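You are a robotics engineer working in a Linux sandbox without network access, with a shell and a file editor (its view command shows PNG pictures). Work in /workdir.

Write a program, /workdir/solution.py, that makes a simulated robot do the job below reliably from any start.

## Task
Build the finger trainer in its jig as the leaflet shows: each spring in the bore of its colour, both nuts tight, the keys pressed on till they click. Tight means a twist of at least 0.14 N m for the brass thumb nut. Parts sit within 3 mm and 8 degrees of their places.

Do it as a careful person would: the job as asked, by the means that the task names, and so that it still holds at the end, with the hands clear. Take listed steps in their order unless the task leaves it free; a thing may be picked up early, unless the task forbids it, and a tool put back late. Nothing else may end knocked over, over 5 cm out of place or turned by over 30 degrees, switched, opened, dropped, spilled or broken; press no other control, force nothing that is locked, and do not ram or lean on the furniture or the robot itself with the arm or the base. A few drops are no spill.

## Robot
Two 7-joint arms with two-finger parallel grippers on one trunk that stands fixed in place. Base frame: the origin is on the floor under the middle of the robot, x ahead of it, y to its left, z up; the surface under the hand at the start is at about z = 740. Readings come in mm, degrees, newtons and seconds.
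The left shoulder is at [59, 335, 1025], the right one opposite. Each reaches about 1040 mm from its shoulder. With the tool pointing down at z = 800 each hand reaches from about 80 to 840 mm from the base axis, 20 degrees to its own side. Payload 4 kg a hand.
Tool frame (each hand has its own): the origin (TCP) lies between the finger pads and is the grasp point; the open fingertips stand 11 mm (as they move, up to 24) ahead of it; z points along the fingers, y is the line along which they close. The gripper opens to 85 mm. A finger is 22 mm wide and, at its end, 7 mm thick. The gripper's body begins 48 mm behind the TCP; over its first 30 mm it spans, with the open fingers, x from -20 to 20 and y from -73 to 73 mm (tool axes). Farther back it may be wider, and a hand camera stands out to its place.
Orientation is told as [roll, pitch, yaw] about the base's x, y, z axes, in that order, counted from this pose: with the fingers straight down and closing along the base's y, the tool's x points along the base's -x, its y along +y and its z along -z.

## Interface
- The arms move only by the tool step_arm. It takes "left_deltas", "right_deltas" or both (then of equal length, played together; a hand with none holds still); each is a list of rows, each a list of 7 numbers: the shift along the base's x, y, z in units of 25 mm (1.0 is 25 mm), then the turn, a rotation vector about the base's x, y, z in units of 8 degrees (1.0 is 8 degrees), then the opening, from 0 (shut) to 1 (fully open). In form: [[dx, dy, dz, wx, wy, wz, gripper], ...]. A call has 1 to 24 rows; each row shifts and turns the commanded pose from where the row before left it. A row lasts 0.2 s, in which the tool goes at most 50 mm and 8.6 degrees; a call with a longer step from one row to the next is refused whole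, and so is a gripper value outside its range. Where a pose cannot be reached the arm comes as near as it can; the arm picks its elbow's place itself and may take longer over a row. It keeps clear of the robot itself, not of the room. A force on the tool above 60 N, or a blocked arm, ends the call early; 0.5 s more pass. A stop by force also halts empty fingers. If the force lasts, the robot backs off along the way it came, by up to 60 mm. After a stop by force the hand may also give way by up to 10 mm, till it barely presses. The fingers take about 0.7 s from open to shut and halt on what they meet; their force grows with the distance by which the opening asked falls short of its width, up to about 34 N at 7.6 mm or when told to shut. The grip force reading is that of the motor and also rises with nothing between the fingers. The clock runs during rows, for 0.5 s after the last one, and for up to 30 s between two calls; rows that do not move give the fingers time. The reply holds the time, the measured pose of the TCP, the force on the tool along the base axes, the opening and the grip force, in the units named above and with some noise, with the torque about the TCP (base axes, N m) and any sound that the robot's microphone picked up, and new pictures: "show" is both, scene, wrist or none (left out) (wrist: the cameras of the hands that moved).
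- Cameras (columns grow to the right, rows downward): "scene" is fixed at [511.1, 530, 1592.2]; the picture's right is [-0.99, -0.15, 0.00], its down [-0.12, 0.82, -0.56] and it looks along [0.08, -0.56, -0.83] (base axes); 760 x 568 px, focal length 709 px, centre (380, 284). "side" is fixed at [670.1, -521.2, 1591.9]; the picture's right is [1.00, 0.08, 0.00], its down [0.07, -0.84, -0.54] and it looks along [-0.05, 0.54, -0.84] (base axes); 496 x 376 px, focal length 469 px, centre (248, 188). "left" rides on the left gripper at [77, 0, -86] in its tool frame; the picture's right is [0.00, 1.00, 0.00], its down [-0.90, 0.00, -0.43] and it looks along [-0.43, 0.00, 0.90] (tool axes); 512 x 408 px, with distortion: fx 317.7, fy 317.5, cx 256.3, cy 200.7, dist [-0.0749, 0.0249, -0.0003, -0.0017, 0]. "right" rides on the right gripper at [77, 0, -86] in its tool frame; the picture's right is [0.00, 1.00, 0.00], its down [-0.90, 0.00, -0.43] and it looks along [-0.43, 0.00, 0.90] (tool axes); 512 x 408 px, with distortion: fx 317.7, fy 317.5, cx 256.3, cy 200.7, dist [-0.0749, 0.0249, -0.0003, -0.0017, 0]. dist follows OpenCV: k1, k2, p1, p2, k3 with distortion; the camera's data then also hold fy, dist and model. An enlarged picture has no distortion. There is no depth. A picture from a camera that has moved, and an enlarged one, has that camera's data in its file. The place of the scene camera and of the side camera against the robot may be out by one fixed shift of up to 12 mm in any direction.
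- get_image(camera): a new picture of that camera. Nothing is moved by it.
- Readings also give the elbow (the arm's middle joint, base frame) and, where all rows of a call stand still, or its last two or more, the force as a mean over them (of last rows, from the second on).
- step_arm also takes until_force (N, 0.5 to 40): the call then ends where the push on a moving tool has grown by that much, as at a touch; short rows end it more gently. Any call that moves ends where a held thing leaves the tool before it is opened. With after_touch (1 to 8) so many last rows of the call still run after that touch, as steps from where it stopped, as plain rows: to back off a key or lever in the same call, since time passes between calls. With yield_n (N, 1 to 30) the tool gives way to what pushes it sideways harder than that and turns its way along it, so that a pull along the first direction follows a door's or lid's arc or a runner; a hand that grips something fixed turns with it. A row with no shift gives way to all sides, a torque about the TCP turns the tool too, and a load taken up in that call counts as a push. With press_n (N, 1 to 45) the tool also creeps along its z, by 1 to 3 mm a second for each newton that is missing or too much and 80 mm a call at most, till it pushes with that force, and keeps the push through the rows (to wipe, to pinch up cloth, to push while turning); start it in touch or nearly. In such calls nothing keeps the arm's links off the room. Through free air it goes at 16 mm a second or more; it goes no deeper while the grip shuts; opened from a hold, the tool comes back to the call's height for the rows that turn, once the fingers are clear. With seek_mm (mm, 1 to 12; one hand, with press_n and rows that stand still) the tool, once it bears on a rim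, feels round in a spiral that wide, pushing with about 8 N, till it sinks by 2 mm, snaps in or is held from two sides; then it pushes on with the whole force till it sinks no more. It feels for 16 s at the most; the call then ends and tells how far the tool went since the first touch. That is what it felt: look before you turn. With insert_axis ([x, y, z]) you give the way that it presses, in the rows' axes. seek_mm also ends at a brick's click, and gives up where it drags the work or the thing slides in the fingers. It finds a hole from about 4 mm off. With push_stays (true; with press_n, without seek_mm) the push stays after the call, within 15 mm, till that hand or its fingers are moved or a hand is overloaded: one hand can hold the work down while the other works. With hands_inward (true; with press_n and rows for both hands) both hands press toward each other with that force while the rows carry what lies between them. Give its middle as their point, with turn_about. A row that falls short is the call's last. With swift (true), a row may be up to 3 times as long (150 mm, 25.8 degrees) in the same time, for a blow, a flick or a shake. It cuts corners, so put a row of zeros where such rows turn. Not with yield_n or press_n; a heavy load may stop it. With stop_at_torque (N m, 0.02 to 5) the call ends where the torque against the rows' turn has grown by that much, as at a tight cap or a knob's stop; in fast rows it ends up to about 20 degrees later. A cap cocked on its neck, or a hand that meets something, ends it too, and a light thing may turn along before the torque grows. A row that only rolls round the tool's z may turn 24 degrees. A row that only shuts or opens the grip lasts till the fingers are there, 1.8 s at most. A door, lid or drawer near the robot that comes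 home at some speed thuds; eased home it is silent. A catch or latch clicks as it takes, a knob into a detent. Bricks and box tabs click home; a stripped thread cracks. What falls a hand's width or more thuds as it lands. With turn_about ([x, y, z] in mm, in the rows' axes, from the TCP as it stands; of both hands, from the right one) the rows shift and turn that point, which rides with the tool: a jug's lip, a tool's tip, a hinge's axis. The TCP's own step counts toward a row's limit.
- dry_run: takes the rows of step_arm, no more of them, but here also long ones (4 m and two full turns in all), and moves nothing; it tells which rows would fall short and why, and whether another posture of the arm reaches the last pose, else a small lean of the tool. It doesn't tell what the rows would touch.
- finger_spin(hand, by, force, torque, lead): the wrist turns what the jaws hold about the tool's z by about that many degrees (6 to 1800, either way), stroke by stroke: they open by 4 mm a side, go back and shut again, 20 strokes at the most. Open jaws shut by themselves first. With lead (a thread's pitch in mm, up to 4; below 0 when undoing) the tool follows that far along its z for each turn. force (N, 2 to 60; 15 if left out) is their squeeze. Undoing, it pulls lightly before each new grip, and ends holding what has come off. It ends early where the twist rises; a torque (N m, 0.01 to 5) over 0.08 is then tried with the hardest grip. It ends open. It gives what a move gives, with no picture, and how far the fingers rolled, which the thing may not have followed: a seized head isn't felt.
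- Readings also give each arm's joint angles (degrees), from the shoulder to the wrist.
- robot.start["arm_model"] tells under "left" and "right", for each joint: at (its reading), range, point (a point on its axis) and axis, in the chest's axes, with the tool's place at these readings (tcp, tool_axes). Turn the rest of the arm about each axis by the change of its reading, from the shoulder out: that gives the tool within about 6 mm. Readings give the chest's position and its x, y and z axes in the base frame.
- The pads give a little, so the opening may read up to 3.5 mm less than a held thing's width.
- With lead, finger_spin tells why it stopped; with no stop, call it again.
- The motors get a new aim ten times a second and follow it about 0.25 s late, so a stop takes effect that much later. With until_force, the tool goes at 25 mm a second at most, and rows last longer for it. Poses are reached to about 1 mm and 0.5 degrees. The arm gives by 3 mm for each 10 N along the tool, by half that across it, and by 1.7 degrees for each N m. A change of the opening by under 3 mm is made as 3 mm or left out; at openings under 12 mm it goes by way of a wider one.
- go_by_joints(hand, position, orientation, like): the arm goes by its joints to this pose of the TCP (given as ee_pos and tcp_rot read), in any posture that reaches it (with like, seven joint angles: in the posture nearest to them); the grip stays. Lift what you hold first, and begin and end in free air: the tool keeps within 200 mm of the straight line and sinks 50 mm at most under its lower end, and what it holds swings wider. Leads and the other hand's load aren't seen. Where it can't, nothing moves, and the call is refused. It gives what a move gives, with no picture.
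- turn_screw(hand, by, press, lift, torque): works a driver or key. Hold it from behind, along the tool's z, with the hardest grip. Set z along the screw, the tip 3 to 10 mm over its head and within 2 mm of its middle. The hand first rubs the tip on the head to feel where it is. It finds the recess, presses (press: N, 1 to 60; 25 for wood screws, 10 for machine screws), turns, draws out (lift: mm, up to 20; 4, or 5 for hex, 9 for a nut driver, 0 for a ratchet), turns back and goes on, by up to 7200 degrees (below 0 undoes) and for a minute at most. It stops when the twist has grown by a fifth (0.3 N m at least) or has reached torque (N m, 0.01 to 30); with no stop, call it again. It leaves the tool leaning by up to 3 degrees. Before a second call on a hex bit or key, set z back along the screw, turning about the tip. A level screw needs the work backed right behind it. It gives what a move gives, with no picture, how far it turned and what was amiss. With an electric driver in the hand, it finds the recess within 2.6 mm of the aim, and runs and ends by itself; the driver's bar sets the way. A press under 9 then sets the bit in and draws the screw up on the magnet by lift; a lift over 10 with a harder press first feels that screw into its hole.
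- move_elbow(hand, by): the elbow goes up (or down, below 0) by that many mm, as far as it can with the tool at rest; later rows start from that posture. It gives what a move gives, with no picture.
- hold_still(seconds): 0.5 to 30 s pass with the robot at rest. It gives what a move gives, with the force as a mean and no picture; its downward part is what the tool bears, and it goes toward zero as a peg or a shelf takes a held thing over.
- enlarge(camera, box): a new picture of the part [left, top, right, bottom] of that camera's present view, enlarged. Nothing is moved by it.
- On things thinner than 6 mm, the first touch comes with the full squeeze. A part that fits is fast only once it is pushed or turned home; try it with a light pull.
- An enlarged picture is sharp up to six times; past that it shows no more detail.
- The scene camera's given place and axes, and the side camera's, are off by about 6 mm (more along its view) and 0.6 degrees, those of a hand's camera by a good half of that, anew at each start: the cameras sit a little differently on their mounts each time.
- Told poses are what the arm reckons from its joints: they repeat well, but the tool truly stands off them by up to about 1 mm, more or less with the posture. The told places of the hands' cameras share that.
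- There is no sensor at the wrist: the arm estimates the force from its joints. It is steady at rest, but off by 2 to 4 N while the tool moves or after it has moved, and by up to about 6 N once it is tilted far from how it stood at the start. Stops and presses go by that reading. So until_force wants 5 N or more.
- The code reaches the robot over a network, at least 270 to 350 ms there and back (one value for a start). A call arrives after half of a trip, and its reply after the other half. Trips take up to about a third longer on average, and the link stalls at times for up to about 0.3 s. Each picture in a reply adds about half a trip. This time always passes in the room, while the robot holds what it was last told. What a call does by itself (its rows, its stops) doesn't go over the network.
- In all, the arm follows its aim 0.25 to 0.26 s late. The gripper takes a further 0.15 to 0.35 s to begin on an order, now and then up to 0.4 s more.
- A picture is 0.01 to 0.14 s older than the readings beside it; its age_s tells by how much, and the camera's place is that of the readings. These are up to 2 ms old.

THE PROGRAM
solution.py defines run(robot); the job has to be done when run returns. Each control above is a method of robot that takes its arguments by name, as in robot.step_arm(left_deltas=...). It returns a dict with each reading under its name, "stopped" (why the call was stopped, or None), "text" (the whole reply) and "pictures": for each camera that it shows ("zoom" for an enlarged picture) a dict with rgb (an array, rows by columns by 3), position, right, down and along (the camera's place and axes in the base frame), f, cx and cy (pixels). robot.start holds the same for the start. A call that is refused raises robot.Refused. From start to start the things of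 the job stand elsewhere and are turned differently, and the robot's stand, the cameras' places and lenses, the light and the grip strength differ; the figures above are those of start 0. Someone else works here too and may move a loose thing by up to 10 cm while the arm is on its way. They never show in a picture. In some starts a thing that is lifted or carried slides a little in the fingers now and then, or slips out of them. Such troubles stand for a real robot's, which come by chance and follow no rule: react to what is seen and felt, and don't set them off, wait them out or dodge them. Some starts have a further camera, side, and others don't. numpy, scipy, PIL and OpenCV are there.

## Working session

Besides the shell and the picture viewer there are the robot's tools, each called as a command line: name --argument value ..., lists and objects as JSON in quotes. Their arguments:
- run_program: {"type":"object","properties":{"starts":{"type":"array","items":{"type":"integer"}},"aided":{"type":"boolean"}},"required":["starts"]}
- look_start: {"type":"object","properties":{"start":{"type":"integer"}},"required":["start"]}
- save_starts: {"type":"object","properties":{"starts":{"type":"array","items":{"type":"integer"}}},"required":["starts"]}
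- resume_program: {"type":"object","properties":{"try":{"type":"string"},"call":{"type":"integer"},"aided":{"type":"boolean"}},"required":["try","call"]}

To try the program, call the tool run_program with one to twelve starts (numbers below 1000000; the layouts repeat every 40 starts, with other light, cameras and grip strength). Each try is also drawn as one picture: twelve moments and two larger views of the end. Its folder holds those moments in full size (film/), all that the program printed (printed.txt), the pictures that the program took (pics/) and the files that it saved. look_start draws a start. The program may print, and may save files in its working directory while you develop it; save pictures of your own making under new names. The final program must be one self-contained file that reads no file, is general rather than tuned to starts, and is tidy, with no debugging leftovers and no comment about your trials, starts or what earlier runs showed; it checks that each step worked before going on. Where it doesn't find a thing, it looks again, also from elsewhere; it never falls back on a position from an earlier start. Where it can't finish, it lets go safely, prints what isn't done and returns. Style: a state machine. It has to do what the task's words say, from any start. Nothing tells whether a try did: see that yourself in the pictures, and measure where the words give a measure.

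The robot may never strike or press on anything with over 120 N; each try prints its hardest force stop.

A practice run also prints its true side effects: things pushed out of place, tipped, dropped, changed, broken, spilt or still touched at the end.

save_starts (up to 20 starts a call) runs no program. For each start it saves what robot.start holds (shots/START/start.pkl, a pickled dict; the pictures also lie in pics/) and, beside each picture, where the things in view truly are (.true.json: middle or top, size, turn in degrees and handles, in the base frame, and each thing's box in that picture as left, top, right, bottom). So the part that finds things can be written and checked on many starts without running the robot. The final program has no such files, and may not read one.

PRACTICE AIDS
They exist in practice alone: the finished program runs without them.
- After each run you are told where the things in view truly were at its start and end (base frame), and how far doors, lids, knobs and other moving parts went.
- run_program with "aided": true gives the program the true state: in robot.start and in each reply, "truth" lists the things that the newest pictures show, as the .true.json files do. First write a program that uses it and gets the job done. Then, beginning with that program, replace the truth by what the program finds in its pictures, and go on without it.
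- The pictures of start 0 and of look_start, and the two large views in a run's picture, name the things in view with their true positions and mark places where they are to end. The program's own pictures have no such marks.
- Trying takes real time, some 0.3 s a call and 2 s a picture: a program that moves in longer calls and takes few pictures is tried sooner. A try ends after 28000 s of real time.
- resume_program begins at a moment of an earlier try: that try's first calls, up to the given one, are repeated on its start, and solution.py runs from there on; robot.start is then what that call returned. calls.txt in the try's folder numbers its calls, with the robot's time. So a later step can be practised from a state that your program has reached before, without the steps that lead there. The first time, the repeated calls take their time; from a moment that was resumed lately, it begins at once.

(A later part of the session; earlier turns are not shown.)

```bash
cd /workdir && ls && wc -l src/* && ls runs | tail -10 && cat runs/014_start1/trace.txt | head -100
```

```text
build.sh
cat2.py
core.py
cs.py
devlib.py
dl.py
exp.py
exp_lib.py
g1.py
g2.py
jigs.json
jigs.py
lm.py
mkstate.py
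mont.py
montage.py
old
pics
reach_plate.py
runs
sf.py
shots
solution.py
src
start0
state.py
stats.py
t1.py
t2.py
t3.py
t4.py
t5.py
view
vis.py
  109 src/a_geometry.py
  264 src/b_vision.py
  234 src/c_arm.py
  138 src/d_shapes.py
  280 src/e_parts.py
  122 src/f_planning.py
  408 src/g_job.py
  107 src/z_dev.py
 1662 total
007_start4
008_start0
009_start0
010_start0
011_start0
012_start0
013_start0
014_start0
014_start1
014_start2
PREPARE [put the frame in the jig] call 0 t=0
  #1 3.7 r  15x [ -16.  -116.6 -107.8]  -> [480.7, -338.5, 950.0] [0.0, 18.0, -90.1] F[-0.6, -0.1, 1.8] w85.1  
  #2 4.7 r  1x [0. 0. 0.]  -> [480.7, -338.8, 949.7] [0.0, 18.0, -90.1] F[-0.7, 0.2, 1.9] w85.1  
  #5 7.6 r  1x [0. 0. 0.]  -> [480.8, -338.8, 949.7] [0.0, 18.0, -90.1] F[-0.8, 0.3, 2.0] w22.3  
    fit2 pic0 <lambda> [3.21 0.6  3.31] yaw -0.1 lean [0.1 0.3] q1.00
  #7 12.6 l  15x [-10.6 104.4 -79.7]  -> [478.9, 340.5, 949.6] [0.1, 17.8, 90.2] F[1.0, 0.2, 1.1] w85.1  
  #8 13.5 l  1x [0. 0. 0.]  -> [479.0, 340.3, 949.8] [0.1, 17.7, 90.1] F[1.1, 0.3, 1.2] w85.1  
  #11 16.2 l  1x [0. 0. 0.]  -> [478.5, 340.5, 949.7] [-0.2, 18.0, 90.0] F[0.7, 0.4, 1.5] w22.0  
    fit5 pic3 <lambda> [-1.74  1.37  2.79] yaw 0.1 lean [-0.3 -0.1] q0.98
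SEARCH [put the frame in the jig] call 12 t=16
  #13 20.3 l  11x [ 208.7 -239.1   10.8]  -> [687.7, 101.2, 960.7] [-0.1, 18.0, 90.0] F[0.0, 0.2, -0.1] w22.0  
FIND [put the frame in the jig] call 14 t=20
  #15 22.2 l  3x [ 10.6 -34.3 -40. ]  -> [698.5, 66.9, 920.6] [-0.1, 18.0, 90.0] F[0.8, 0.5, 0.3] w22.0  
    fit6 pic8 jig_outline [700.45 -11.02 749.94] yaw 89.9 lean [-0.  0.] q0.75 marks 0.00
    fit7 pic8 jig_outline [700.46 -10.85 749.32] yaw -90.1 lean [-0. -0.] q0.70 marks 0.67
FIND [put the frame in the jig] call 17 t=22
  #18 25.8 l  4x [42.9 81.2 -0.7]  -> [741.0, 149.2, 919.7] [-0.1, 18.1, 90.0] F[0.5, 0.4, 0.7] w22.0  
    fit8 pic10 frame_outline [816.37  66.09 739.71] yaw -94.1 lean [-0.  0.] q0.67 marks 1.00
    plan left [175.95 -22.     0.  ] flip 0 stretch 671 cpu 1.2
PICK [put the frame in the jig] call 20 t=26
  #21 31.6 l  15x [ 72.8 -16.2 -85.9]  -> [814.4, 131.5, 834.7] [0.2, 21.9, 175.8] F[-0.3, 0.4, 1.2] w30.1  
    fit9 pic11 frame_outline [816.05  66.01 739.96] yaw -94.0 lean [0. 0.] q0.69 marks 1.00
  #23 34.9 l  8x [ -0.4   0.  -31.9] {'until_force': 8} -> [814.4, 131.4, 802.6] [0.2, 21.9, 175.8] F[-0.8, 1.4, 0.2] w30.1  
  #24 36.3 l  1x [0. 0. 0.]  -> [813.6, 131.0, 802.4] [-0.2, 22.1, 175.7] F[-1.2, 1.7, -0.5] w16.0  
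  #25 37.7 l  3x [ 0.  0. 32.]  -> [814.0, 131.7, 834.9] [-0.3, 22.1, 175.7] F[-2.7, 0.1, -1.6] w16.0  
    TRUTH [([816.0, 66.0, 807.0], -94.0, 0)]
AIM [put the frame in the jig] call 25 t=38
  #26 40.3 l  9x [-160.2  -76.6   41.3]  -> [653.1, 54.7, 876.4] [-0.1, 22.3, 179.7] F[0.3, 0.4, -1.5] w16.0  
    fit10 pic12 frame_outline [660.54 -10.87 813.98] yaw -90.0 lean [0.3 0.1] q0.67
    fit11 pic12 frame_outline [660.53 -10.95 813.9 ] yaw -90.0 lean [0.3 0.2] q0.68
    hold change [-0.17  0.14  0.55] [-0.03 -0.36 -0.09]
    fit12 pic13 jig_outline [700.38 -11.2  749.47] yaw -90.1 lean [-0.  0.] q0.70
    TRUTH [([660.0, -11.0, 849.0], -90.0, 0)]
INSERT [put the frame in the jig] call 28 t=40
  #29 43.3 l  2x [ 39.9  -0.4 -24.5]  -> [693.6, 54.1, 851.2] [0.0, 22.3, 179.8] F[-1.7, -0.7, -0.3] w16.0  
  #30 44.7 l  3x [ -0.1   0.1 -22. ]  -> [693.3, 54.3, 829.7] [0.0, 22.3, 179.7] F[-0.1, 0.9, -0.5] w16.0  
  #31 45.7 l  1x [ 0.1  0.3 -0.2]  -> [693.4, 54.4, 829.9] [0.0, 22.3, 179.7] F[-0.2, 0.8, -0.6] w16.0  
  #32 48.0 l  7x [  0.    0.  -19.7] {'until_force': 7} -> [694.3, 54.8, 818.2] [1.0, 22.6, -179.9] F[-1.7, 1.9, 0.5] w16.4 stopped in row 7 (left hand): the force on the tool changed by as much as was asked 
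  #33 49.6 l  4x [ 0.   0.  -9.1] {'until_force': 10} -> [694.2, 54.5, 813.3] [1.1, 22.6, -179.8] F[-3.7, 3.0, 5.8] w16.7  
    held at [1.45 1.22 2.35]
    TRUTH [([701.0, -12.0, 793.0], -90.0, 6)]
RELEASE [put the frame in the jig] call 33 t=50
  #34 51.6 l  1x [0. 0. 0.]  -> [694.1, 54.1, 813.1] [0.9, 22.7, -179.8] F[-1.4, 0.1, -0.9] w26.5  
  #35 53.8 l  7x [-40.8   0.6  63.2]  -> [652.3, 54.9, 871.4] [-1.6, 22.3, 178.7] F[-2.3, 0.2, -0.6] w26.5  
CHECK [put the frame in the jig] call 35 t=54
    fit13 pic14 frame_top_outline [701.85 -12.88 749.5 ] yaw -89.3 lean [0. 0.] q0.26
    fit14 pic15 jig_outline [700.43 -12.2  749.53] yaw -90.1 lean [-0.  0.] q0.41
  #38 56.3 l  3x [-10.  10.   0.]  -> [642.8, 65.4, 871.8] [-1.6, 22.3, 178.7] F[-1.5, -0.3, 0.1] w26.5  
    TRUTH [([700.0, -12.0, 793.0], -90.0, 6)]
CHECK [put the frame in the jig] call 38 t=56
    fit15 pic16 frame_top_outline [702.49 -13.24 749.52] yaw -89.2 lean [0. 0.] q0.27
    fit16 pic17 jig_outline [700.71 -11.17 749.49] yaw -90.1 lean [-0. -0.] q0.42
  #41 58.7 l  3x [-10.  10.   0.]  -> [633.2, 75.6, 871.7] [-1.6, 22.3, 178.7] F[-1.2, -0.9, 0.1] w26.5  
    TRUTH [([700.0, -12.0, 793.0], -90.0, 6)]
CHECK [put the frame in the jig] call 41 t=59
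    fit17 pic18 frame_top_outline [701.8  -14.05 749.48] yaw -89.9 lean [ 0. -0.] q0.24
    fit18 pic19 jig_outline [700.55 -11.3  749.62] yaw -90.1 lean [-0. -0.] q0.45
  #44 61.1 l  3x [-10.  10.   0.]  -> [622.8, 84.8, 872.1] [-1.6, 22.3, 178.7] F[-0.6, 0.0, -1.1] w26.5  
    TRUTH [([700.0, -12.0, 793.0], -90.0, 6)]
CHECK [put the frame in the jig] call 44 t=61
    fit19 pic20 frame_top_outline [702.13 -13.69 749.47] yaw -89.4 lean [-0.  0.] q0.20
    fit20 pic21 jig_outline [700.29 -11.23 749.51] yaw -90.2 lean [-0. -0.] q0.45
  #47 63.5 l  3x [-10.  10.   0.]  -> [612.5, 95.1, 871.4] [-1.6, 22.3, 178.7] F[-0.2, 0.5, -0.8] w26.5  
    TRUTH [([700.0, -12.0, 793.0], -90.0, 6)]
CHECK [put the frame in the jig] call 47 t=64
    fit21 pic22 frame_top_outline [702.59 -13.71 749.51] yaw -89.3 lean [-0.  0.] q0.22
    fit22 pic23 jig_outline [700.53 -10.95 749.4 ] yaw -90.2 lean [-0. -0.] q0.53
    TRUTH [([700.0, -12.0, 793.0], -90.0, 6)]
LOST [put the frame in the jig] call 49 t=64
  #50 66.1 l  1x [0. 0. 0.]  -> [612.6, 95.0, 871.4] [-1.6, 22.3, 178.7] F[0.0, 0.4, -0.8] w30.4  
  #51 69.7 l  14x [ 7.2 71.9 48.3]  -> [620.3, 167.5, 919.5] [0.3, 18.2, 90.1] F[-0.2, 0.8, -0.7] w30.4  
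    TRUTH [([700.0, -12.0, 793.0], -90.0, 6)]
FIND [put the frame in the jig] call 52 t=70
SEARCH [put the frame in the jig] call 52 t=70
  #53 72.0 l  5x [ 67.7 104.   40.1]  -> [687.8, 272.0, 959.6] [0.1, 18.1, 90.2] F[-0.1, 1.4, 1.1] w30.4  
FIND [put the frame in the jig] call 54 t=72
SEARCH [put the frame in the jig] call 54 t=72
  #55 75.1 l  8x [-208.3   68.3   -9.7]  -> [478.8, 339.7, 949.7] [0.0, 18.0, 90.2] F[-0.4, 1.6, 0.1] w30.4  
  #56 78.2 r  11x [209.6 242.1  10.9]  -> [690.1, -97.0, 960.2] [0.0, 18.0, -90.1] F[-0.5, -1.2, 1.5] w22.3  
FIND [put the frame in the jig] call 57 t=78
SEARCH [put the frame in the jig] call 57 t=78
  #58 81.8 r  11x [-210.1 -242.5  -11. ]  -> [480.5, -340.1, 949.9] [0.1, 18.0, -90.1] F[1.4, -0.5, 1.7] w22.3  
  #59 84.9 l  11x [ 208.4 -238.5    9.8]  -> [687.0, 100.6, 959.3] [0.1, 18.0, 90.2] F[-0.4, 2.0, -0.1] w30.4  
FIND [put the frame in the jig] call 60 t=85
SEARCH [put the frame in the jig] call 60 t=85
  #61 88.6 l  12x [  0.1 340.1   0.1]  -> [687.0, 440.6, 959.6] [0.1, 18.1, 90.2] F[0.1, 0.0, 0.0] w30.4  
FIND [put the frame in the jig] call 62 t=89
SEARCH [put the frame in the jig] call 62 t=89
  #63 91.6 l  8x [-208.1 -101.4   -9.7]  -> [479.3, 339.5, 949.7] [0.0, 18.0, 90.2] F[0.7, 0.0, 1.2] w30.4  
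  #64 94.0 r  8x [210.   72.7  11. ]  -> [690.7, -266.6, 961.1] [-0.1, 18.0, -90.0] F[-0.6, -1.9, 1.1] w22.3  
FIND [put the frame in the jig] call 65 t=94
SEARCH [put the frame in the jig] call 65 t=94
  #66 96.7 r  7x [  -0.1 -170.    -0.1]  -> [690.6, -437.3, 960.4] [0.0, 18.1, -90.1] F[0.7, -1.1, 0.0] w22.3  
FIND [put the frame in the jig] call 67 t=97
SEARCH [put the frame in the jig] call 67 t=97
  #68 99.7 r  8x [-210.2   97.5  -11. ]  -> [480.6, -339.7, 949.5] [0.1, 18.0, -90.1] F[1.0, -2.0, 0.5] w22.3  
  #69 101.6 l  6x [128.3 -68.5 -20.2]  -> [607.8, 270.0, 929.5] [0.1, 18.0, 90.2] F[-1.2, -0.1, 1.0] w30.4  
FIND [put the frame in the jig] call 70 t=102
SEARCH [put the frame in the jig] call 70 t=102
  #71 104.1 l  6x [-128.3   68.7   20.3]  -> [479.0, 338.9, 949.7] [0.0, 18.1, 90.2] F[0.5, 1.0, 0.5] w30.4  
```

```bash
cd /workdir && cat src/a_geometry.py src/b_vision.py src/c_arm.py
```

```text
from collections import Counter
from dataclasses import dataclass
from enum import Enum
from itertools import product
from typing import Callable

import cv2
import numpy as np
from scipy.ndimage import gaussian_filter1d
from scipy.spatial.transform import Rotation

# ----------------------------------------------------------------------------
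# Geometry.  Lengths are in mm, angles in degrees, poses are 4 x 4 matrices.
# ----------------------------------------------------------------------------

X, Y, Z = np.eye(3)
FINGERS_DOWN = np.diag([-1.0, 1.0, -1.0])


def turn(axis, degrees):
    return Rotation.from_rotvec(unit(axis) * degrees, degrees=True).as_matrix()


def turn_vector(matrix):
    return Rotation.from_matrix(matrix).as_rotvec(degrees=True)


def unit(vector):
    vector = np.asarray(vector, float)
    return vector / (np.linalg.norm(vector, axis=-1, keepdims=True) + 1e-12)


def norm(vector):
    return float(np.linalg.norm(vector))


def pose(place=(0, 0, 0), axes=None):
    matrix = np.eye(4)
    matrix[:3, 3] = place
    if axes is not None:
        matrix[:3, :3] = axes
    return matrix


def small_pose(six):
    return pose(six[:3], Rotation.from_rotvec(six[3:], degrees=True).as_matrix())


def step_between(start, end):
    """The shift and the turn vector, in the base's axes, from one pose to another."""
    return np.r_[end[:3, 3] - start[:3, 3], turn_vector(end[:3, :3] @ start[:3, :3].T)]


def stepped(start, step):
    return pose(start[:3, 3] + step[:3], small_pose(step)[:3, :3] @ start[:3, :3])


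def inverse(matrix):
    return np.linalg.inv(matrix)


def apply(matrix, points):
    return np.asarray(points, float) @ matrix[:3, :3].T + matrix[:3, 3]


def apply_each(matrices, points):
    return np.einsum("cij,nj->cni", matrices[:, :3, :3], points) + matrices[:, None, :3, 3]


def place_of(matrix):
    return matrix[:3, 3].copy()


def shifted(matrix, shift):
    return pose(shift) @ matrix


def heading(vector):
    return float(np.degrees(np.arctan2(vector[1], vector[0])))


def wrap(degrees):
    return (degrees + 180.0) % 360.0 - 180.0


def angle_between(a, b):
    return float(np.degrees(np.arccos(np.clip(unit(a) @ unit(b), -1, 1))))


def attitude(yaw, pitch=0.0, roll=0.0):
    """Tool axes.  The pitch, about the closing line, leans the wrist to the camera's side."""
    return turn(Z, yaw) @ turn(X, roll) @ turn(Y, -pitch) @ FINGERS_DOWN


def attitude_angles(axes):
    yaw, roll, pitch = Rotation.from_matrix(axes @ FINGERS_DOWN).as_euler("ZXY", degrees=True)
    return np.array([yaw, -pitch, roll])


def corners(where, half_length, half_width, height, foot=0.0):
    return apply(where, list(product((-half_length, half_length), (-half_width, half_width), (foot, height))))


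def box_distance(points, where, half_length, half_width, height):
    """How far each point lies outside a box that stands on the table; below 0 inside."""
    local = apply(inverse(where), points)
    beyond = np.stack([abs(local[..., 0]) - half_length, abs(local[..., 1]) - half_width,
                       local[..., 2] - height], -1)
    return np.linalg.norm(np.maximum(beyond, 0), axis=-1) + np.minimum(beyond.max(-1), 0)


# ----------------------------------------------------------------------------
# Pictures, and the fitting of outlines to them
# ----------------------------------------------------------------------------

CAMERA_TILT = 25.49
CAMERA_MOUNT = pose([76.76, 0.0, -86.69], turn(Y, -CAMERA_TILT) @ turn(Z, 90))
CAMERA_SIZE = np.array([512.0, 408.0])
PAD_HALF_WIDTH, PAD_LENGTH, PAD_THICKNESS, PAD_RUBBER = 11.0, 37.35, 6.66, 1.64


def fingertip_reach(opening):
    """How far the fingertips stand ahead of the TCP; they swing on links."""
    return float(np.sqrt(57.49 ** 2 - (opening / 2 - 5.5) ** 2) - 33.3)


# Colours are told against the table's mat, which cancels light and colour cast.
# The arguments are logarithms: red over green, blue over green, and brightness.
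COLOURS = {
    "mat": lambda r, b, light: (abs(r - b) < 0.11) & (abs(b) < 0.12),
    "orange": lambda r, b, light: (r > 0.47) & (b < -0.52) & (light > -0.7),
    "wood": lambda r, b, light: (r > 0.27) & (r < 0.5) & (b < -0.33) & (b > -0.2 - 1.2 * r),
    "white": lambda r, b, light: (r - b > 0.12) & (r - b < 0.54) & (r > 0) & (light > -0.2),
    "brass": lambda r, b, light: COLOURS["yellow"](r, b, light) | ((r - b > 0.2) & (light > 0.35)),
    "teal": lambda r, b, light: (r < -0.27) & (abs(b + 0.07) < 0.2),
    "yellow": lambda r, b, light: (r > 0.1) & (r < 0.48) & (b < -0.24 - 1.2 * r),
    "red": lambda r, b, light: (r > 0.55) & (b > -0.1 - 0.5 * r),
    "green": lambda r, b, light: (r < 0.05) & (b < -0.3),
    "blue": lambda r, b, light: b > 0.14,
}


class View:
    """A picture of a hand's camera, with the camera's and the tool's pose."""

    def __init__(self, picture, mount, opening, mat=None):
        self.rgb, self.mat = picture["rgb"], mat
        self.focal = np.array([picture["f"], picture.get("fy", picture["f"])], float)
        self.centre = np.array([picture["cx"], picture["cy"]], float) - 0.5
        self.distortion = np.array(picture.get("dist", np.zeros(5)), float)
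        axes = np.stack([picture["right"], picture["down"], picture["along"]], 1)
        told = pose(picture["position"], Rotation.from_matrix(axes).as_matrix())
        self.tool = told @ inverse(CAMERA_MOUNT)
        self.camera = self.tool @ mount
        self.opening, self.hidden = opening, None
        self.smooth = cv2.GaussianBlur(self.rgb.astype(np.float32), (0, 0), 1.0)
        self.light = cv2.GaussianBlur((self.rgb.astype(np.float32) / 255) ** 2.2, (0, 0), 1.0)

    @property
    def eye(self):
        return place_of(self.camera)

    def project(self, points):
        seen = apply(inverse(self.camera), points)
        depth = np.maximum(seen[..., 2], 1.0)
        x, y = np.clip(seen[..., 0] / depth, -2, 2), np.clip(seen[..., 1] / depth, -2, 2)
        k1, k2, p1, p2, _ = self.distortion
        r2 = x * x + y * y
        gain = 1 + k1 * r2 + k2 * r2 * r2
        bent = np.stack([x * gain + 2 * p1 * x * y + p2 * (r2 + 2 * x * x),
                         y * gain + p1 * (r2 + 2 * y * y) + 2 * p2 * x * y], -1)
        return self.centre + self.focal * bent

    def point_at(self, pixels, height):
        """Where the rays of these pixels meet the level plane at that height."""
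        bent = (np.asarray(pixels, float) - self.centre) / self.focal
        straight = bent
        for _ in range(4):
            r2 = (straight ** 2).sum(-1, keepdims=True)
            straight = bent / (1 + self.distortion[0] * r2 + self.distortion[1] * r2 * r2)
        rays = np.concatenate([straight, np.ones_like(straight[..., :1])], -1) @ self.camera[:3, :3].T
        return self.eye + rays * (height - self.eye[2]) / np.minimum(rays[..., 2:], -0.05)

    def scale_at(self, point):
        """Pixels for each mm at that point."""
        return self.focal[0] / max(apply(inverse(self.camera), point)[2], 1.0)

    def shows(self, points, margin=4):
        """Which points lie in the picture, and not behind the fingers or what they hold."""
        pixels = self.project(points)
        size = np.array(self.rgb.shape[1::-1])
        inside = ((pixels > margin) & (pixels < size - margin)).all(-1)
        if self.hidden is not None and inside.any():
            inside &= self.sample(self.hidden.astype(np.float32), pixels) < 0.5
        return inside & ~self.behind_fingers(points)

    def behind_fingers(self, points):
        if self.opening is None:
            return np.zeros(np.shape(points)[:-1], bool)
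        to_tool = inverse(self.tool)
        eye = apply(to_tool, self.eye)
        rays = apply(to_tool, points) - eye
        rays = np.where(np.abs(rays) < 1e-6, 1e-6, rays)
        half, tip = self.opening / 2, fingertip_reach(self.opening)
        hidden = np.zeros(rays.shape[:-1], bool)
        for low, high in (([-11.5, half + 0.6, tip - 38], [11.5, half + 8, tip + 0.3]),
                          ([-8, half + 7, tip - 38], [8, half + 19, tip - 8]),
                          ([-15, half + 1, tip - 70], [15, half + 30, tip - 38])):
            for side in (1, -1):
                a = (np.array(low) * [1, side, 1] - eye) / rays
                b = (np.array(high) * [1, side, 1] - eye) / rays
                enter, leave = np.minimum(a, b).max(-1), np.maximum(a, b).min(-1)
                hidden |= (enter < leave) & (enter < 1) & (leave > 0)
        return hidden

    def sample(self, image, pixels):
        """Values of an image of this view at pixels of any shape (..., 2)."""
        flat = pixels.reshape(-1, 2).astype(np.float32)
        rows = -(-len(flat) // 1024)
        padded = np.zeros((rows * 1024, 2), np.float32)
        padded[:len(flat)] = flat
        values = cv2.remap(image, padded.reshape(rows, 1024, 2), None, cv2.INTER_LINEAR,
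                           borderMode=cv2.BORDER_REPLICATE)
        return values.reshape(rows * 1024, -1)[:len(flat)].reshape(pixels.shape[:-1] + image.shape[2:])

    @property
    def free_rows(self):
        """How many of the picture's rows, from its top, are clear of the fingers."""
        corner = apply(self.tool, [PAD_HALF_WIDTH, 0, fingertip_reach(self.opening)])
        return int(np.clip(self.project(corner)[1] - 5, 1, len(self.rgb)))

    def mat_colour(self):
        tones = np.log(self.smooth[:self.free_rows:2, ::2].reshape(-1, 3) + 4)
        blueness = tones[:, 2] - tones[:, 0]
        return np.median(tones[abs(blueness - np.percentile(blueness, 70)) < 0.1], 0)

    def is_colour(self, name, values):
        red, green, blue = np.moveaxis(np.log(values + 4) - self.mat, -1, 0)
        return COLOURS[name](red - green, blue - green, green)

    def mask(self, name):
        return self.is_colour(name, self.smooth)

    def share(self, name, points):
        """The share of the points in view that have this colour."""
        points = points[self.shows(points, 1)]
        if len(points) == 0:
            return 0.0
        return float(self.is_colour(name, self.sample(self.smooth, self.project(points))).mean())

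    def covered_by(self, points, margin=0.0):
        """A mask of the pixels that the points' hull takes up, widened by a margin in mm."""
        hull = cv2.convexHull(np.round(self.project(points)).astype(np.int32))
        mask = np.zeros(self.rgb.shape[:2], np.uint8)
        cv2.fillConvexPoly(mask, hull, 1)
        cv2.polylines(mask, [hull], True, 1, 1 + int(2 * margin * self.scale_at(points.mean(0))))
        return mask > 0


def line(start, end, count):
    """Points of an edge, each with the edge's direction: an array (count, 2, 3)."""
    start, end = np.array(start, float), np.array(end, float)
    along = (np.arange(count)[:, None] + 0.5) / count
    return np.stack([start + (end - start) * along, np.tile(unit(end - start), (count, 1))], 1)


def arc(centre, radius, count, middle=0.0, half_span=180.0):
    angles = np.radians(middle + half_span * (2 * (np.arange(count) + 0.5) / count - 1))
    cos, sin, flat = np.cos(angles), np.sin(angles), np.zeros(count)
    return np.stack([np.array(centre, float) + radius * np.stack([cos, sin, flat], 1),
                     np.stack([-sin, cos, flat], 1)], 1)


def edges_in_view(view, outline, where):
    """The outline's points in the part's own axes that this view can show."""
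    edges = np.concatenate(outline(apply(inverse(where), view.eye)))
    return edges[view.shows(apply(where, edges[:, 0]))]


def pixel_normals(view, edges, where):
    pixels = view.project(apply(where, edges[:, 0]))
    along = unit(view.project(apply(where, edges[:, 0] + 0.1 * edges[:, 1])) - pixels)
    return pixels, np.stack([along[:, 1], -along[:, 0]], 1)


def nearest_edges(view, pixels, normals, reach):
    """For each pixel, the strongest edge within reach along its normal."""
    reach = max(3, int(reach))
    steps = np.arange(-reach - 3, reach + 4)
    along = np.stack([-normals[:, 1], normals[:, 0]], 1)
    grid = (pixels[:, None, None] + normals[:, None, None] * steps[None, :, None, None]
            + along[:, None, None] * np.arange(-2, 3)[None, None, :, None])
    profile = view.sample(view.light, grid).mean(2)
    slope = np.linalg.norm(gaussian_filter1d(profile, 1.0, axis=1, order=1), axis=2)
    contrast = 116 * slope / (gaussian_filter1d(profile.mean(2), 2.0, axis=1) + 0.004) ** 0.55
    merit = np.sqrt(contrast) * np.exp(-0.5 * (steps / reach) ** 2)
    merit[:, 1:-1] *= (slope[:, 1:-1] >= slope[:, 2:]) & (slope[:, 1:-1] >= slope[:, :-2])
    merit[:, :3] = merit[:, -3:] = 0
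    rows, best = np.arange(len(pixels)), merit.argmax(1).clip(1, len(steps) - 2)
    before, peak, after = (slope[rows, best + k] for k in (-1, 0, 1))
    offset = steps[best] + np.clip(0.5 * (before - after) / (before - 2 * peak + after - 1e-12), -1, 1)
    return pixels + normals * offset[:, None], (merit[rows, best] > 0) & (contrast[rows, best] > 1.0)


def best_match(view, outline, guess, candidates, slack=0.35):
    """Of the candidate poses, the one whose outline lies best on the picture's edges."""
    edges = edges_in_view(view, outline, guess)
    if len(edges) < 8:
        return guess
    blur = max(1.0, slack * view.scale_at(place_of(guess)))
    tone = cv2.GaussianBlur(view.smooth, (0, 0), blur)
    slopes = [cv2.Sobel(tone, cv2.CV_32F, *order) * blur / 8 for order in ((1, 0), (0, 1))]
    _, normals = pixel_normals(view, edges, guess)
    pixels = view.project(apply_each(candidates, edges[:, 0]))
    gx, gy = (view.sample(slope, pixels) for slope in slopes)
    across = np.linalg.norm(gx * normals[:, :1] + gy * normals[:, 1:], axis=-1)
    along = np.linalg.norm(gx * normals[:, 1:] - gy * normals[:, :1], axis=-1)
    merit = np.maximum(across - along, 0) / (across + 6.0)
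    return candidates[merit.mean(1).argmax()]


def pose_grid(guess, pivot, *ranges):
    """Poses round a guess; each range is (which of the six freedoms, reach, step)."""
    axes = [np.arange(-round(reach / step), round(reach / step) + 1) * step for _, reach, step in ranges]
    mesh = np.stack(np.meshgrid(*axes, indexing="ij"), -1).reshape(-1, len(ranges))
    six = np.zeros((len(mesh), 6))
    six[:, [freedom for freedom, _, _ in ranges]] = mesh
    moves = np.tile(np.eye(4), (len(mesh), 1, 1))
    moves[:, :3, 3] = six[:, :3]
    moves[:, :3, :3] = Rotation.from_rotvec(six[:, 3:], degrees=True).as_matrix()
    return pivot @ moves @ inverse(pivot) @ guess


def fit_outline(sightings, guess, spread, pivot=None, reaches=(1.2, 0.8, 0.5, 0.4)):
    """Refines a pose so that outlines lie on the edges of their pictures.

    sightings are pairs of a view and an outline.  spread tells how far the pose
    may be off, as three shifts and three turns in the pivot's axes.  Returns
    the pose and the share of the outline that found its edge.
    """
    pivot = guess if pivot is None else pivot
    stiffness = 1 / np.maximum(np.asarray(spread, float), 1e-3) ** 2
    six = np.zeros(6)

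    def moved(by):
        return pivot @ small_pose(by) @ inverse(pivot) @ guess

    for reach in reaches:
        pairs, total = [], 0
        for view, outline in sightings:
            edges = edges_in_view(view, outline, moved(six))
            if len(edges) == 0:
                continue
            scale = view.scale_at(apply(moved(six), edges[:, 0].mean(0)))
            pixels, normals = pixel_normals(view, edges, moved(six))
            found, good = nearest_edges(view, pixels, normals, reach * scale)
            pairs.append((view, edges[good, 0], found[good], normals[good] / scale))
            total += len(edges)
        if sum(len(points) for _, points, _, _ in pairs) < 8:
            return guess, 0.0

        def misses(by):
            where = moved(by)
            return np.concatenate([((view.project(apply(where, points)) - found) * normals).sum(1)
                                   for view, points, found, normals in pairs])

        for width in (reach / 2, reach / 3, reach / 3):
            miss = misses(six)
            slope = np.stack([(misses(six + 1e-3 * step) - miss) / 1e-3 for step in np.eye(6)], 1)
            weight = 1 / (1 + (miss / width) ** 2) ** 2 / 0.2 ** 2
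            six = six - np.linalg.solve(slope.T @ (slope * weight[:, None]) + np.diag(stiffness),
                                        slope.T @ (weight * miss) + stiffness * six)
    return moved(six), float((np.abs(misses(six)) < 0.25).sum() / total)


# ----------------------------------------------------------------------------
# An arm with its gripper and its camera
# ----------------------------------------------------------------------------

FULL_OPENING = 85.0
WRIST_TO_TCP = 309.5
EASY_REACH, FULL_REACH = 714.0, 726.0
WORK_PITCH = -18.0
STILL = np.zeros(6)


def finger_outline(opening):
    """The edges of both pads as their camera sees them, in the tool's axes."""
    half, tip, x = opening / 2, fingertip_reach(opening), PAD_HALF_WIDTH
    root, corner = tip - PAD_LENGTH, tip - 3.5
    edges = []
    for side in (1, -1):
        face, rubber, back = (side * (half + depth) for depth in (0.05, PAD_RUBBER, PAD_THICKNESS))
        edges += [line((x, back, tip - 5), (x, back, root + 2), 14),
                  line((x, rubber, tip - 5), (x, rubber, root + 2), 10),
                  line((-x, face, tip - 6), (-x, face, root + 2), 14),
                  line((-5, face, tip), (5, face, tip), 6),
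                  line((x, rubber, corner), (x, back - side, corner), 7),
                  line((x, rubber + side, root), (x, back - side, root), 5)]
    return lambda eye: edges


def hand_points(opening):
    """Points on the skin of the fingers, the gripper's body and the camera, in the tool's axes."""
    half, tip = opening / 2, fingertip_reach(opening)
    points = []
    for back in (0, 5, 12, 20, 30, 40, 50, 60, 72, 84, 96):
        outer = min(half + 7 + 0.46 * max(back - 4, 0), 73)
        thick = PAD_HALF_WIDTH if back < 40 else 20
        points += [(x * thick, side * y, tip - back) for x in (-1, -0.5, 0, 0.5, 1) for side in (1, -1)
                   for y in (half, (half + outer) / 2, outer)]
    points += [point for z in (-92, -120, -150) for point in arc((0, 0, z), 43, 16)[:, 0]]
    return np.concatenate([points, corners(CAMERA_MOUNT, 15, 15, 0, -30)])


class Arm:
    def __init__(self, rig, name):
        self.rig, self.name = rig, name
        self.side = 1 if name == "left" else -1
        self.mount, self.mat = CAMERA_MOUNT, None
        self.lens = rig.robot.start["pictures"][name]
        self.asked_opening = min(FULL_OPENING, self.read("grip_width"))
        self.offset = place_of(View(self.lens, self.mount, None).tool) - self.read("ee_pos")
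        model = rig.robot.start["arm_model"][name]
        self.shoulder = np.array(model["point"][1]) + rig.robot.start["chest position"]
        self.aim, self.free_moves = self.tool, 0

    # Readings

    def read(self, what):
        value = self.rig.readings[f"{self.name}_{what}"]
        return np.array(value, float) if isinstance(value, (list, tuple)) else value

    @property
    def tool(self):
        axes = Rotation.from_euler("xyz", self.read("tcp_rot"), degrees=True).as_matrix()
        return pose(self.read("ee_pos") + self.offset, axes @ FINGERS_DOWN)

    @property
    def opening(self):
        return self.read("grip_width")

    # Reach

    def to_wrist(self, tool):
        return apply(tool, [0, 0, -WRIST_TO_TCP]) - self.shoulder

    def stretch(self, tool):
        return norm(self.to_wrist(tool))

    def twist(self, tool):
        """About how far the last joint stands from its middle at that pose."""
        return wrap(attitude_angles(tool[:3, :3])[0] - heading(self.to_wrist(tool)) - 180)

    def reaches(self, tool):
        return self.stretch(tool) < FULL_REACH and abs(self.twist(tool)) < 152

    def drawn_in(self, tool, reach=EASY_REACH):
        """The pose, shifted level toward the shoulder as far as the reach demands."""
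        wrist = self.to_wrist(tool)
        excess = norm(wrist[:2]) - np.sqrt(max(reach ** 2 - wrist[2] ** 2, 0))
        return shifted(tool, -unit(wrist * [1, 1, 0]) * max(excess, 0))

    # Motion

    def play(self, steps, loaded=False, **options):
        """Plays steps (a shift and a turn vector each); tells why it was stopped, or None.

        loaded says that the tool bears on something, and so stays behind its aim.
        """
        for first in range(0, len(steps), 24):
            batch = steps[first:first + 24]
            rows = [[*map(float, step / [25, 25, 25, 8, 8, 8]), self.asked_opening / FULL_OPENING] for step in batch]
            stopped = self.rig.call("step_arm", **{f"{self.name}_deltas": rows}, **options)
            for step in batch:
                self.aim = stepped(self.aim, step)
            if stopped or not loaded:
                self.follow_aim(afresh=bool(stopped) or "press_n" in options)
            if stopped:
                return stopped
        return None

    def follow_aim(self, afresh):
        """Keeps track of the commanded pose, round which the readings scatter."""
        gap = step_between(self.aim, self.tool)
        self.free_moves = 0 if afresh or abs(gap).max() > 2 else self.free_moves + 1
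        self.aim = stepped(self.aim, gap / min(self.free_moves + 1, 5))

    def steps_to(self, poses, speed):
        steps, here, start = [], self.aim, attitude_angles(self.aim[:3, :3])
        wound = self.side * (160 - self.read("joint angles")[6])
        start[0] = wound + wrap(start[0] - wound)
        for goal in poses:
            end = attitude_angles(goal[:3, :3])
            end[0] = heading(self.to_wrist(goal)) + self.side * 180 + self.twist(goal)
            origin, way = place_of(here), place_of(goal) - place_of(here)
            count = int(np.ceil(max(norm(way) / (speed * 0.2), np.abs(end - start).sum() / 8.0, 1)))
            for share in np.arange(1, count + 1) / count:
                then = pose(origin + share * way, attitude(*(start + share * (end - start))))
                then = self.drawn_in(then, FULL_REACH + 2)
                steps.append(step_between(here, then))
                here = then
            start = end
        return steps

    def go(self, *poses, speed=170.0, rest=0, **options):
        """Goes in straight lines through the poses, at a speed in mm a second."""
        return self.play(self.steps_to(poses, speed) + [STILL] * rest, **options)

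    def shift(self, by, speed=60.0, rest=0, **options):
        count = int(np.ceil(max(norm(by) / (speed * 0.2), 1)))
        return self.play([np.r_[by, 0, 0, 0] / count] * count + [STILL] * rest, **options)

    def travel(self, goal, height):
        """Goes up to a height, across, and down to the goal."""
        over = [self.drawn_in(shifted(end, Z * (height - end[2, 3])))
                for end in (self.aim, goal) if end[2, 3] < height - 1]
        return self.go(*over, goal, rest=1)

    def miss(self, goal):
        """How far the fingertips are from where a pose would have them."""
        tip = Z * fingertip_reach(self.opening)
        return apply(self.tool, tip) - apply(goal, tip)

    def settle(self, goal, speed=70.0, within=0.35):
        """Goes to a pose, and corrects till the fingertips are close to it in the level."""
        stopped = self.go(goal, speed=speed, rest=1)
        for _ in range(3):
            miss = self.miss(goal)
            if stopped or norm(miss[:2]) < within:
                break
            stopped = self.play([np.r_[-0.7 * miss, 0, 0, 0]])
        return stopped

    def grip(self, opening):
        self.asked_opening = float(np.clip(opening, 0, FULL_OPENING))
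        return self.play([STILL])

    def spin(self, degrees, lead, force, torque):
        """Turns what is between the jaws, stroke by stroke; tells why it stopped, or None."""
        stopped = self.rig.call("finger_spin", hand=self.name, by=degrees, lead=lead, force=force, torque=torque)
        self.asked_opening = self.opening
        self.follow_aim(afresh=True)
        return stopped

    # Camera

    def over(self, eye, axes=None):
        """The tool's pose that brings the camera to a place, or as near as the arm reaches."""
        axes = attitude(90 * self.side, WORK_PITCH) if axes is None else axes
        return self.drawn_in(pose(eye - axes @ place_of(self.mount), axes))

    def view(self, picture):
        return View(picture, self.mount, self.opening, self.mat)

    def look(self):
        """A whole picture; it has to show mostly the mat, which sets the colours."""
        view = self.view(self.rig.robot.get_image(camera=self.name)["pictures"][self.name])
        view.mat = self.mat = view.mat_colour()
        return view

    def look_at(self, points, margin=0.0):
        """An enlarged picture that holds the points, with a margin in mm."""
        seen = apply(inverse(self.tool @ self.mount), np.reshape(points, (-1, 3)))
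        depth = np.maximum(seen[:, 2:], 20.0)
        pixels = self.lens["f"] * seen[:, :2] / depth + [self.lens["cx"], self.lens["cy"]]
        rim = self.lens["f"] * margin / depth
        low, high = (pixels - rim).min(0), (pixels + rim).max(0)
        half = np.clip(((high - low) / CAMERA_SIZE).max(), 1 / 6, 0.98) * CAMERA_SIZE / 2
        middle = np.clip((low + high) / 2, half, CAMERA_SIZE - half)
        box = [int(round(edge)) for edge in np.r_[middle - half, middle + half]]
        return self.view(self.rig.robot.enlarge(camera=self.name, box=box)["pictures"]["zoom"])

    def calibrate(self):
        """Finds how the camera sits on its mount from the fingers; tells if that worked."""
        views = []
        for opening, sides in ((FULL_OPENING, [(1,), (-1,)]), (22.0, [(1, -1)])):
            self.grip(opening)
            tip = fingertip_reach(opening)
            for shown in sides:
                pads = list(product((-PAD_HALF_WIDTH, PAD_HALF_WIDTH), np.multiply(shown, opening / 2 + 4),
                                    (tip, tip - 34)))
                views.append(self.look_at(apply(self.tool, pads), 9))
        sightings = [(view, finger_outline(view.opening)) for view in views]
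        for view in views:
            view.camera, view.tool, view.opening = CAMERA_MOUNT, np.eye(4), None
        grid = pose_grid(np.eye(4), CAMERA_MOUNT, (0, 10, 0.5), (1, 10, 0.5), (2, 10, 2.5))
        fingers, quality = fit_outline(sightings, best_match(*sightings[-1], np.eye(4), grid),
                                       [5, 5, 5, 0.5, 0.5, 0.5], CAMERA_MOUNT, (1.5, 1.2, 0.8, 0.5, 0.4, 0.3))
        self.mount = inverse(fingers) @ CAMERA_MOUNT
        return quality > 0.75


class Rig:
    """The robot with its newest readings."""

    def __init__(self, robot):
        self.robot = robot
        self.readings = robot.start
        self.sounds = ""
        self.twist_reached = False
        self.arms = self.left, self.right = Arm(self, "left"), Arm(self, "right")

    def call(self, control, **arguments):
        self.readings = getattr(self.robot, control)(**arguments)
        self.sounds += "".join(row for row in self.readings["text"].splitlines() if row.startswith("heard"))
        return self.readings["stopped"]
```

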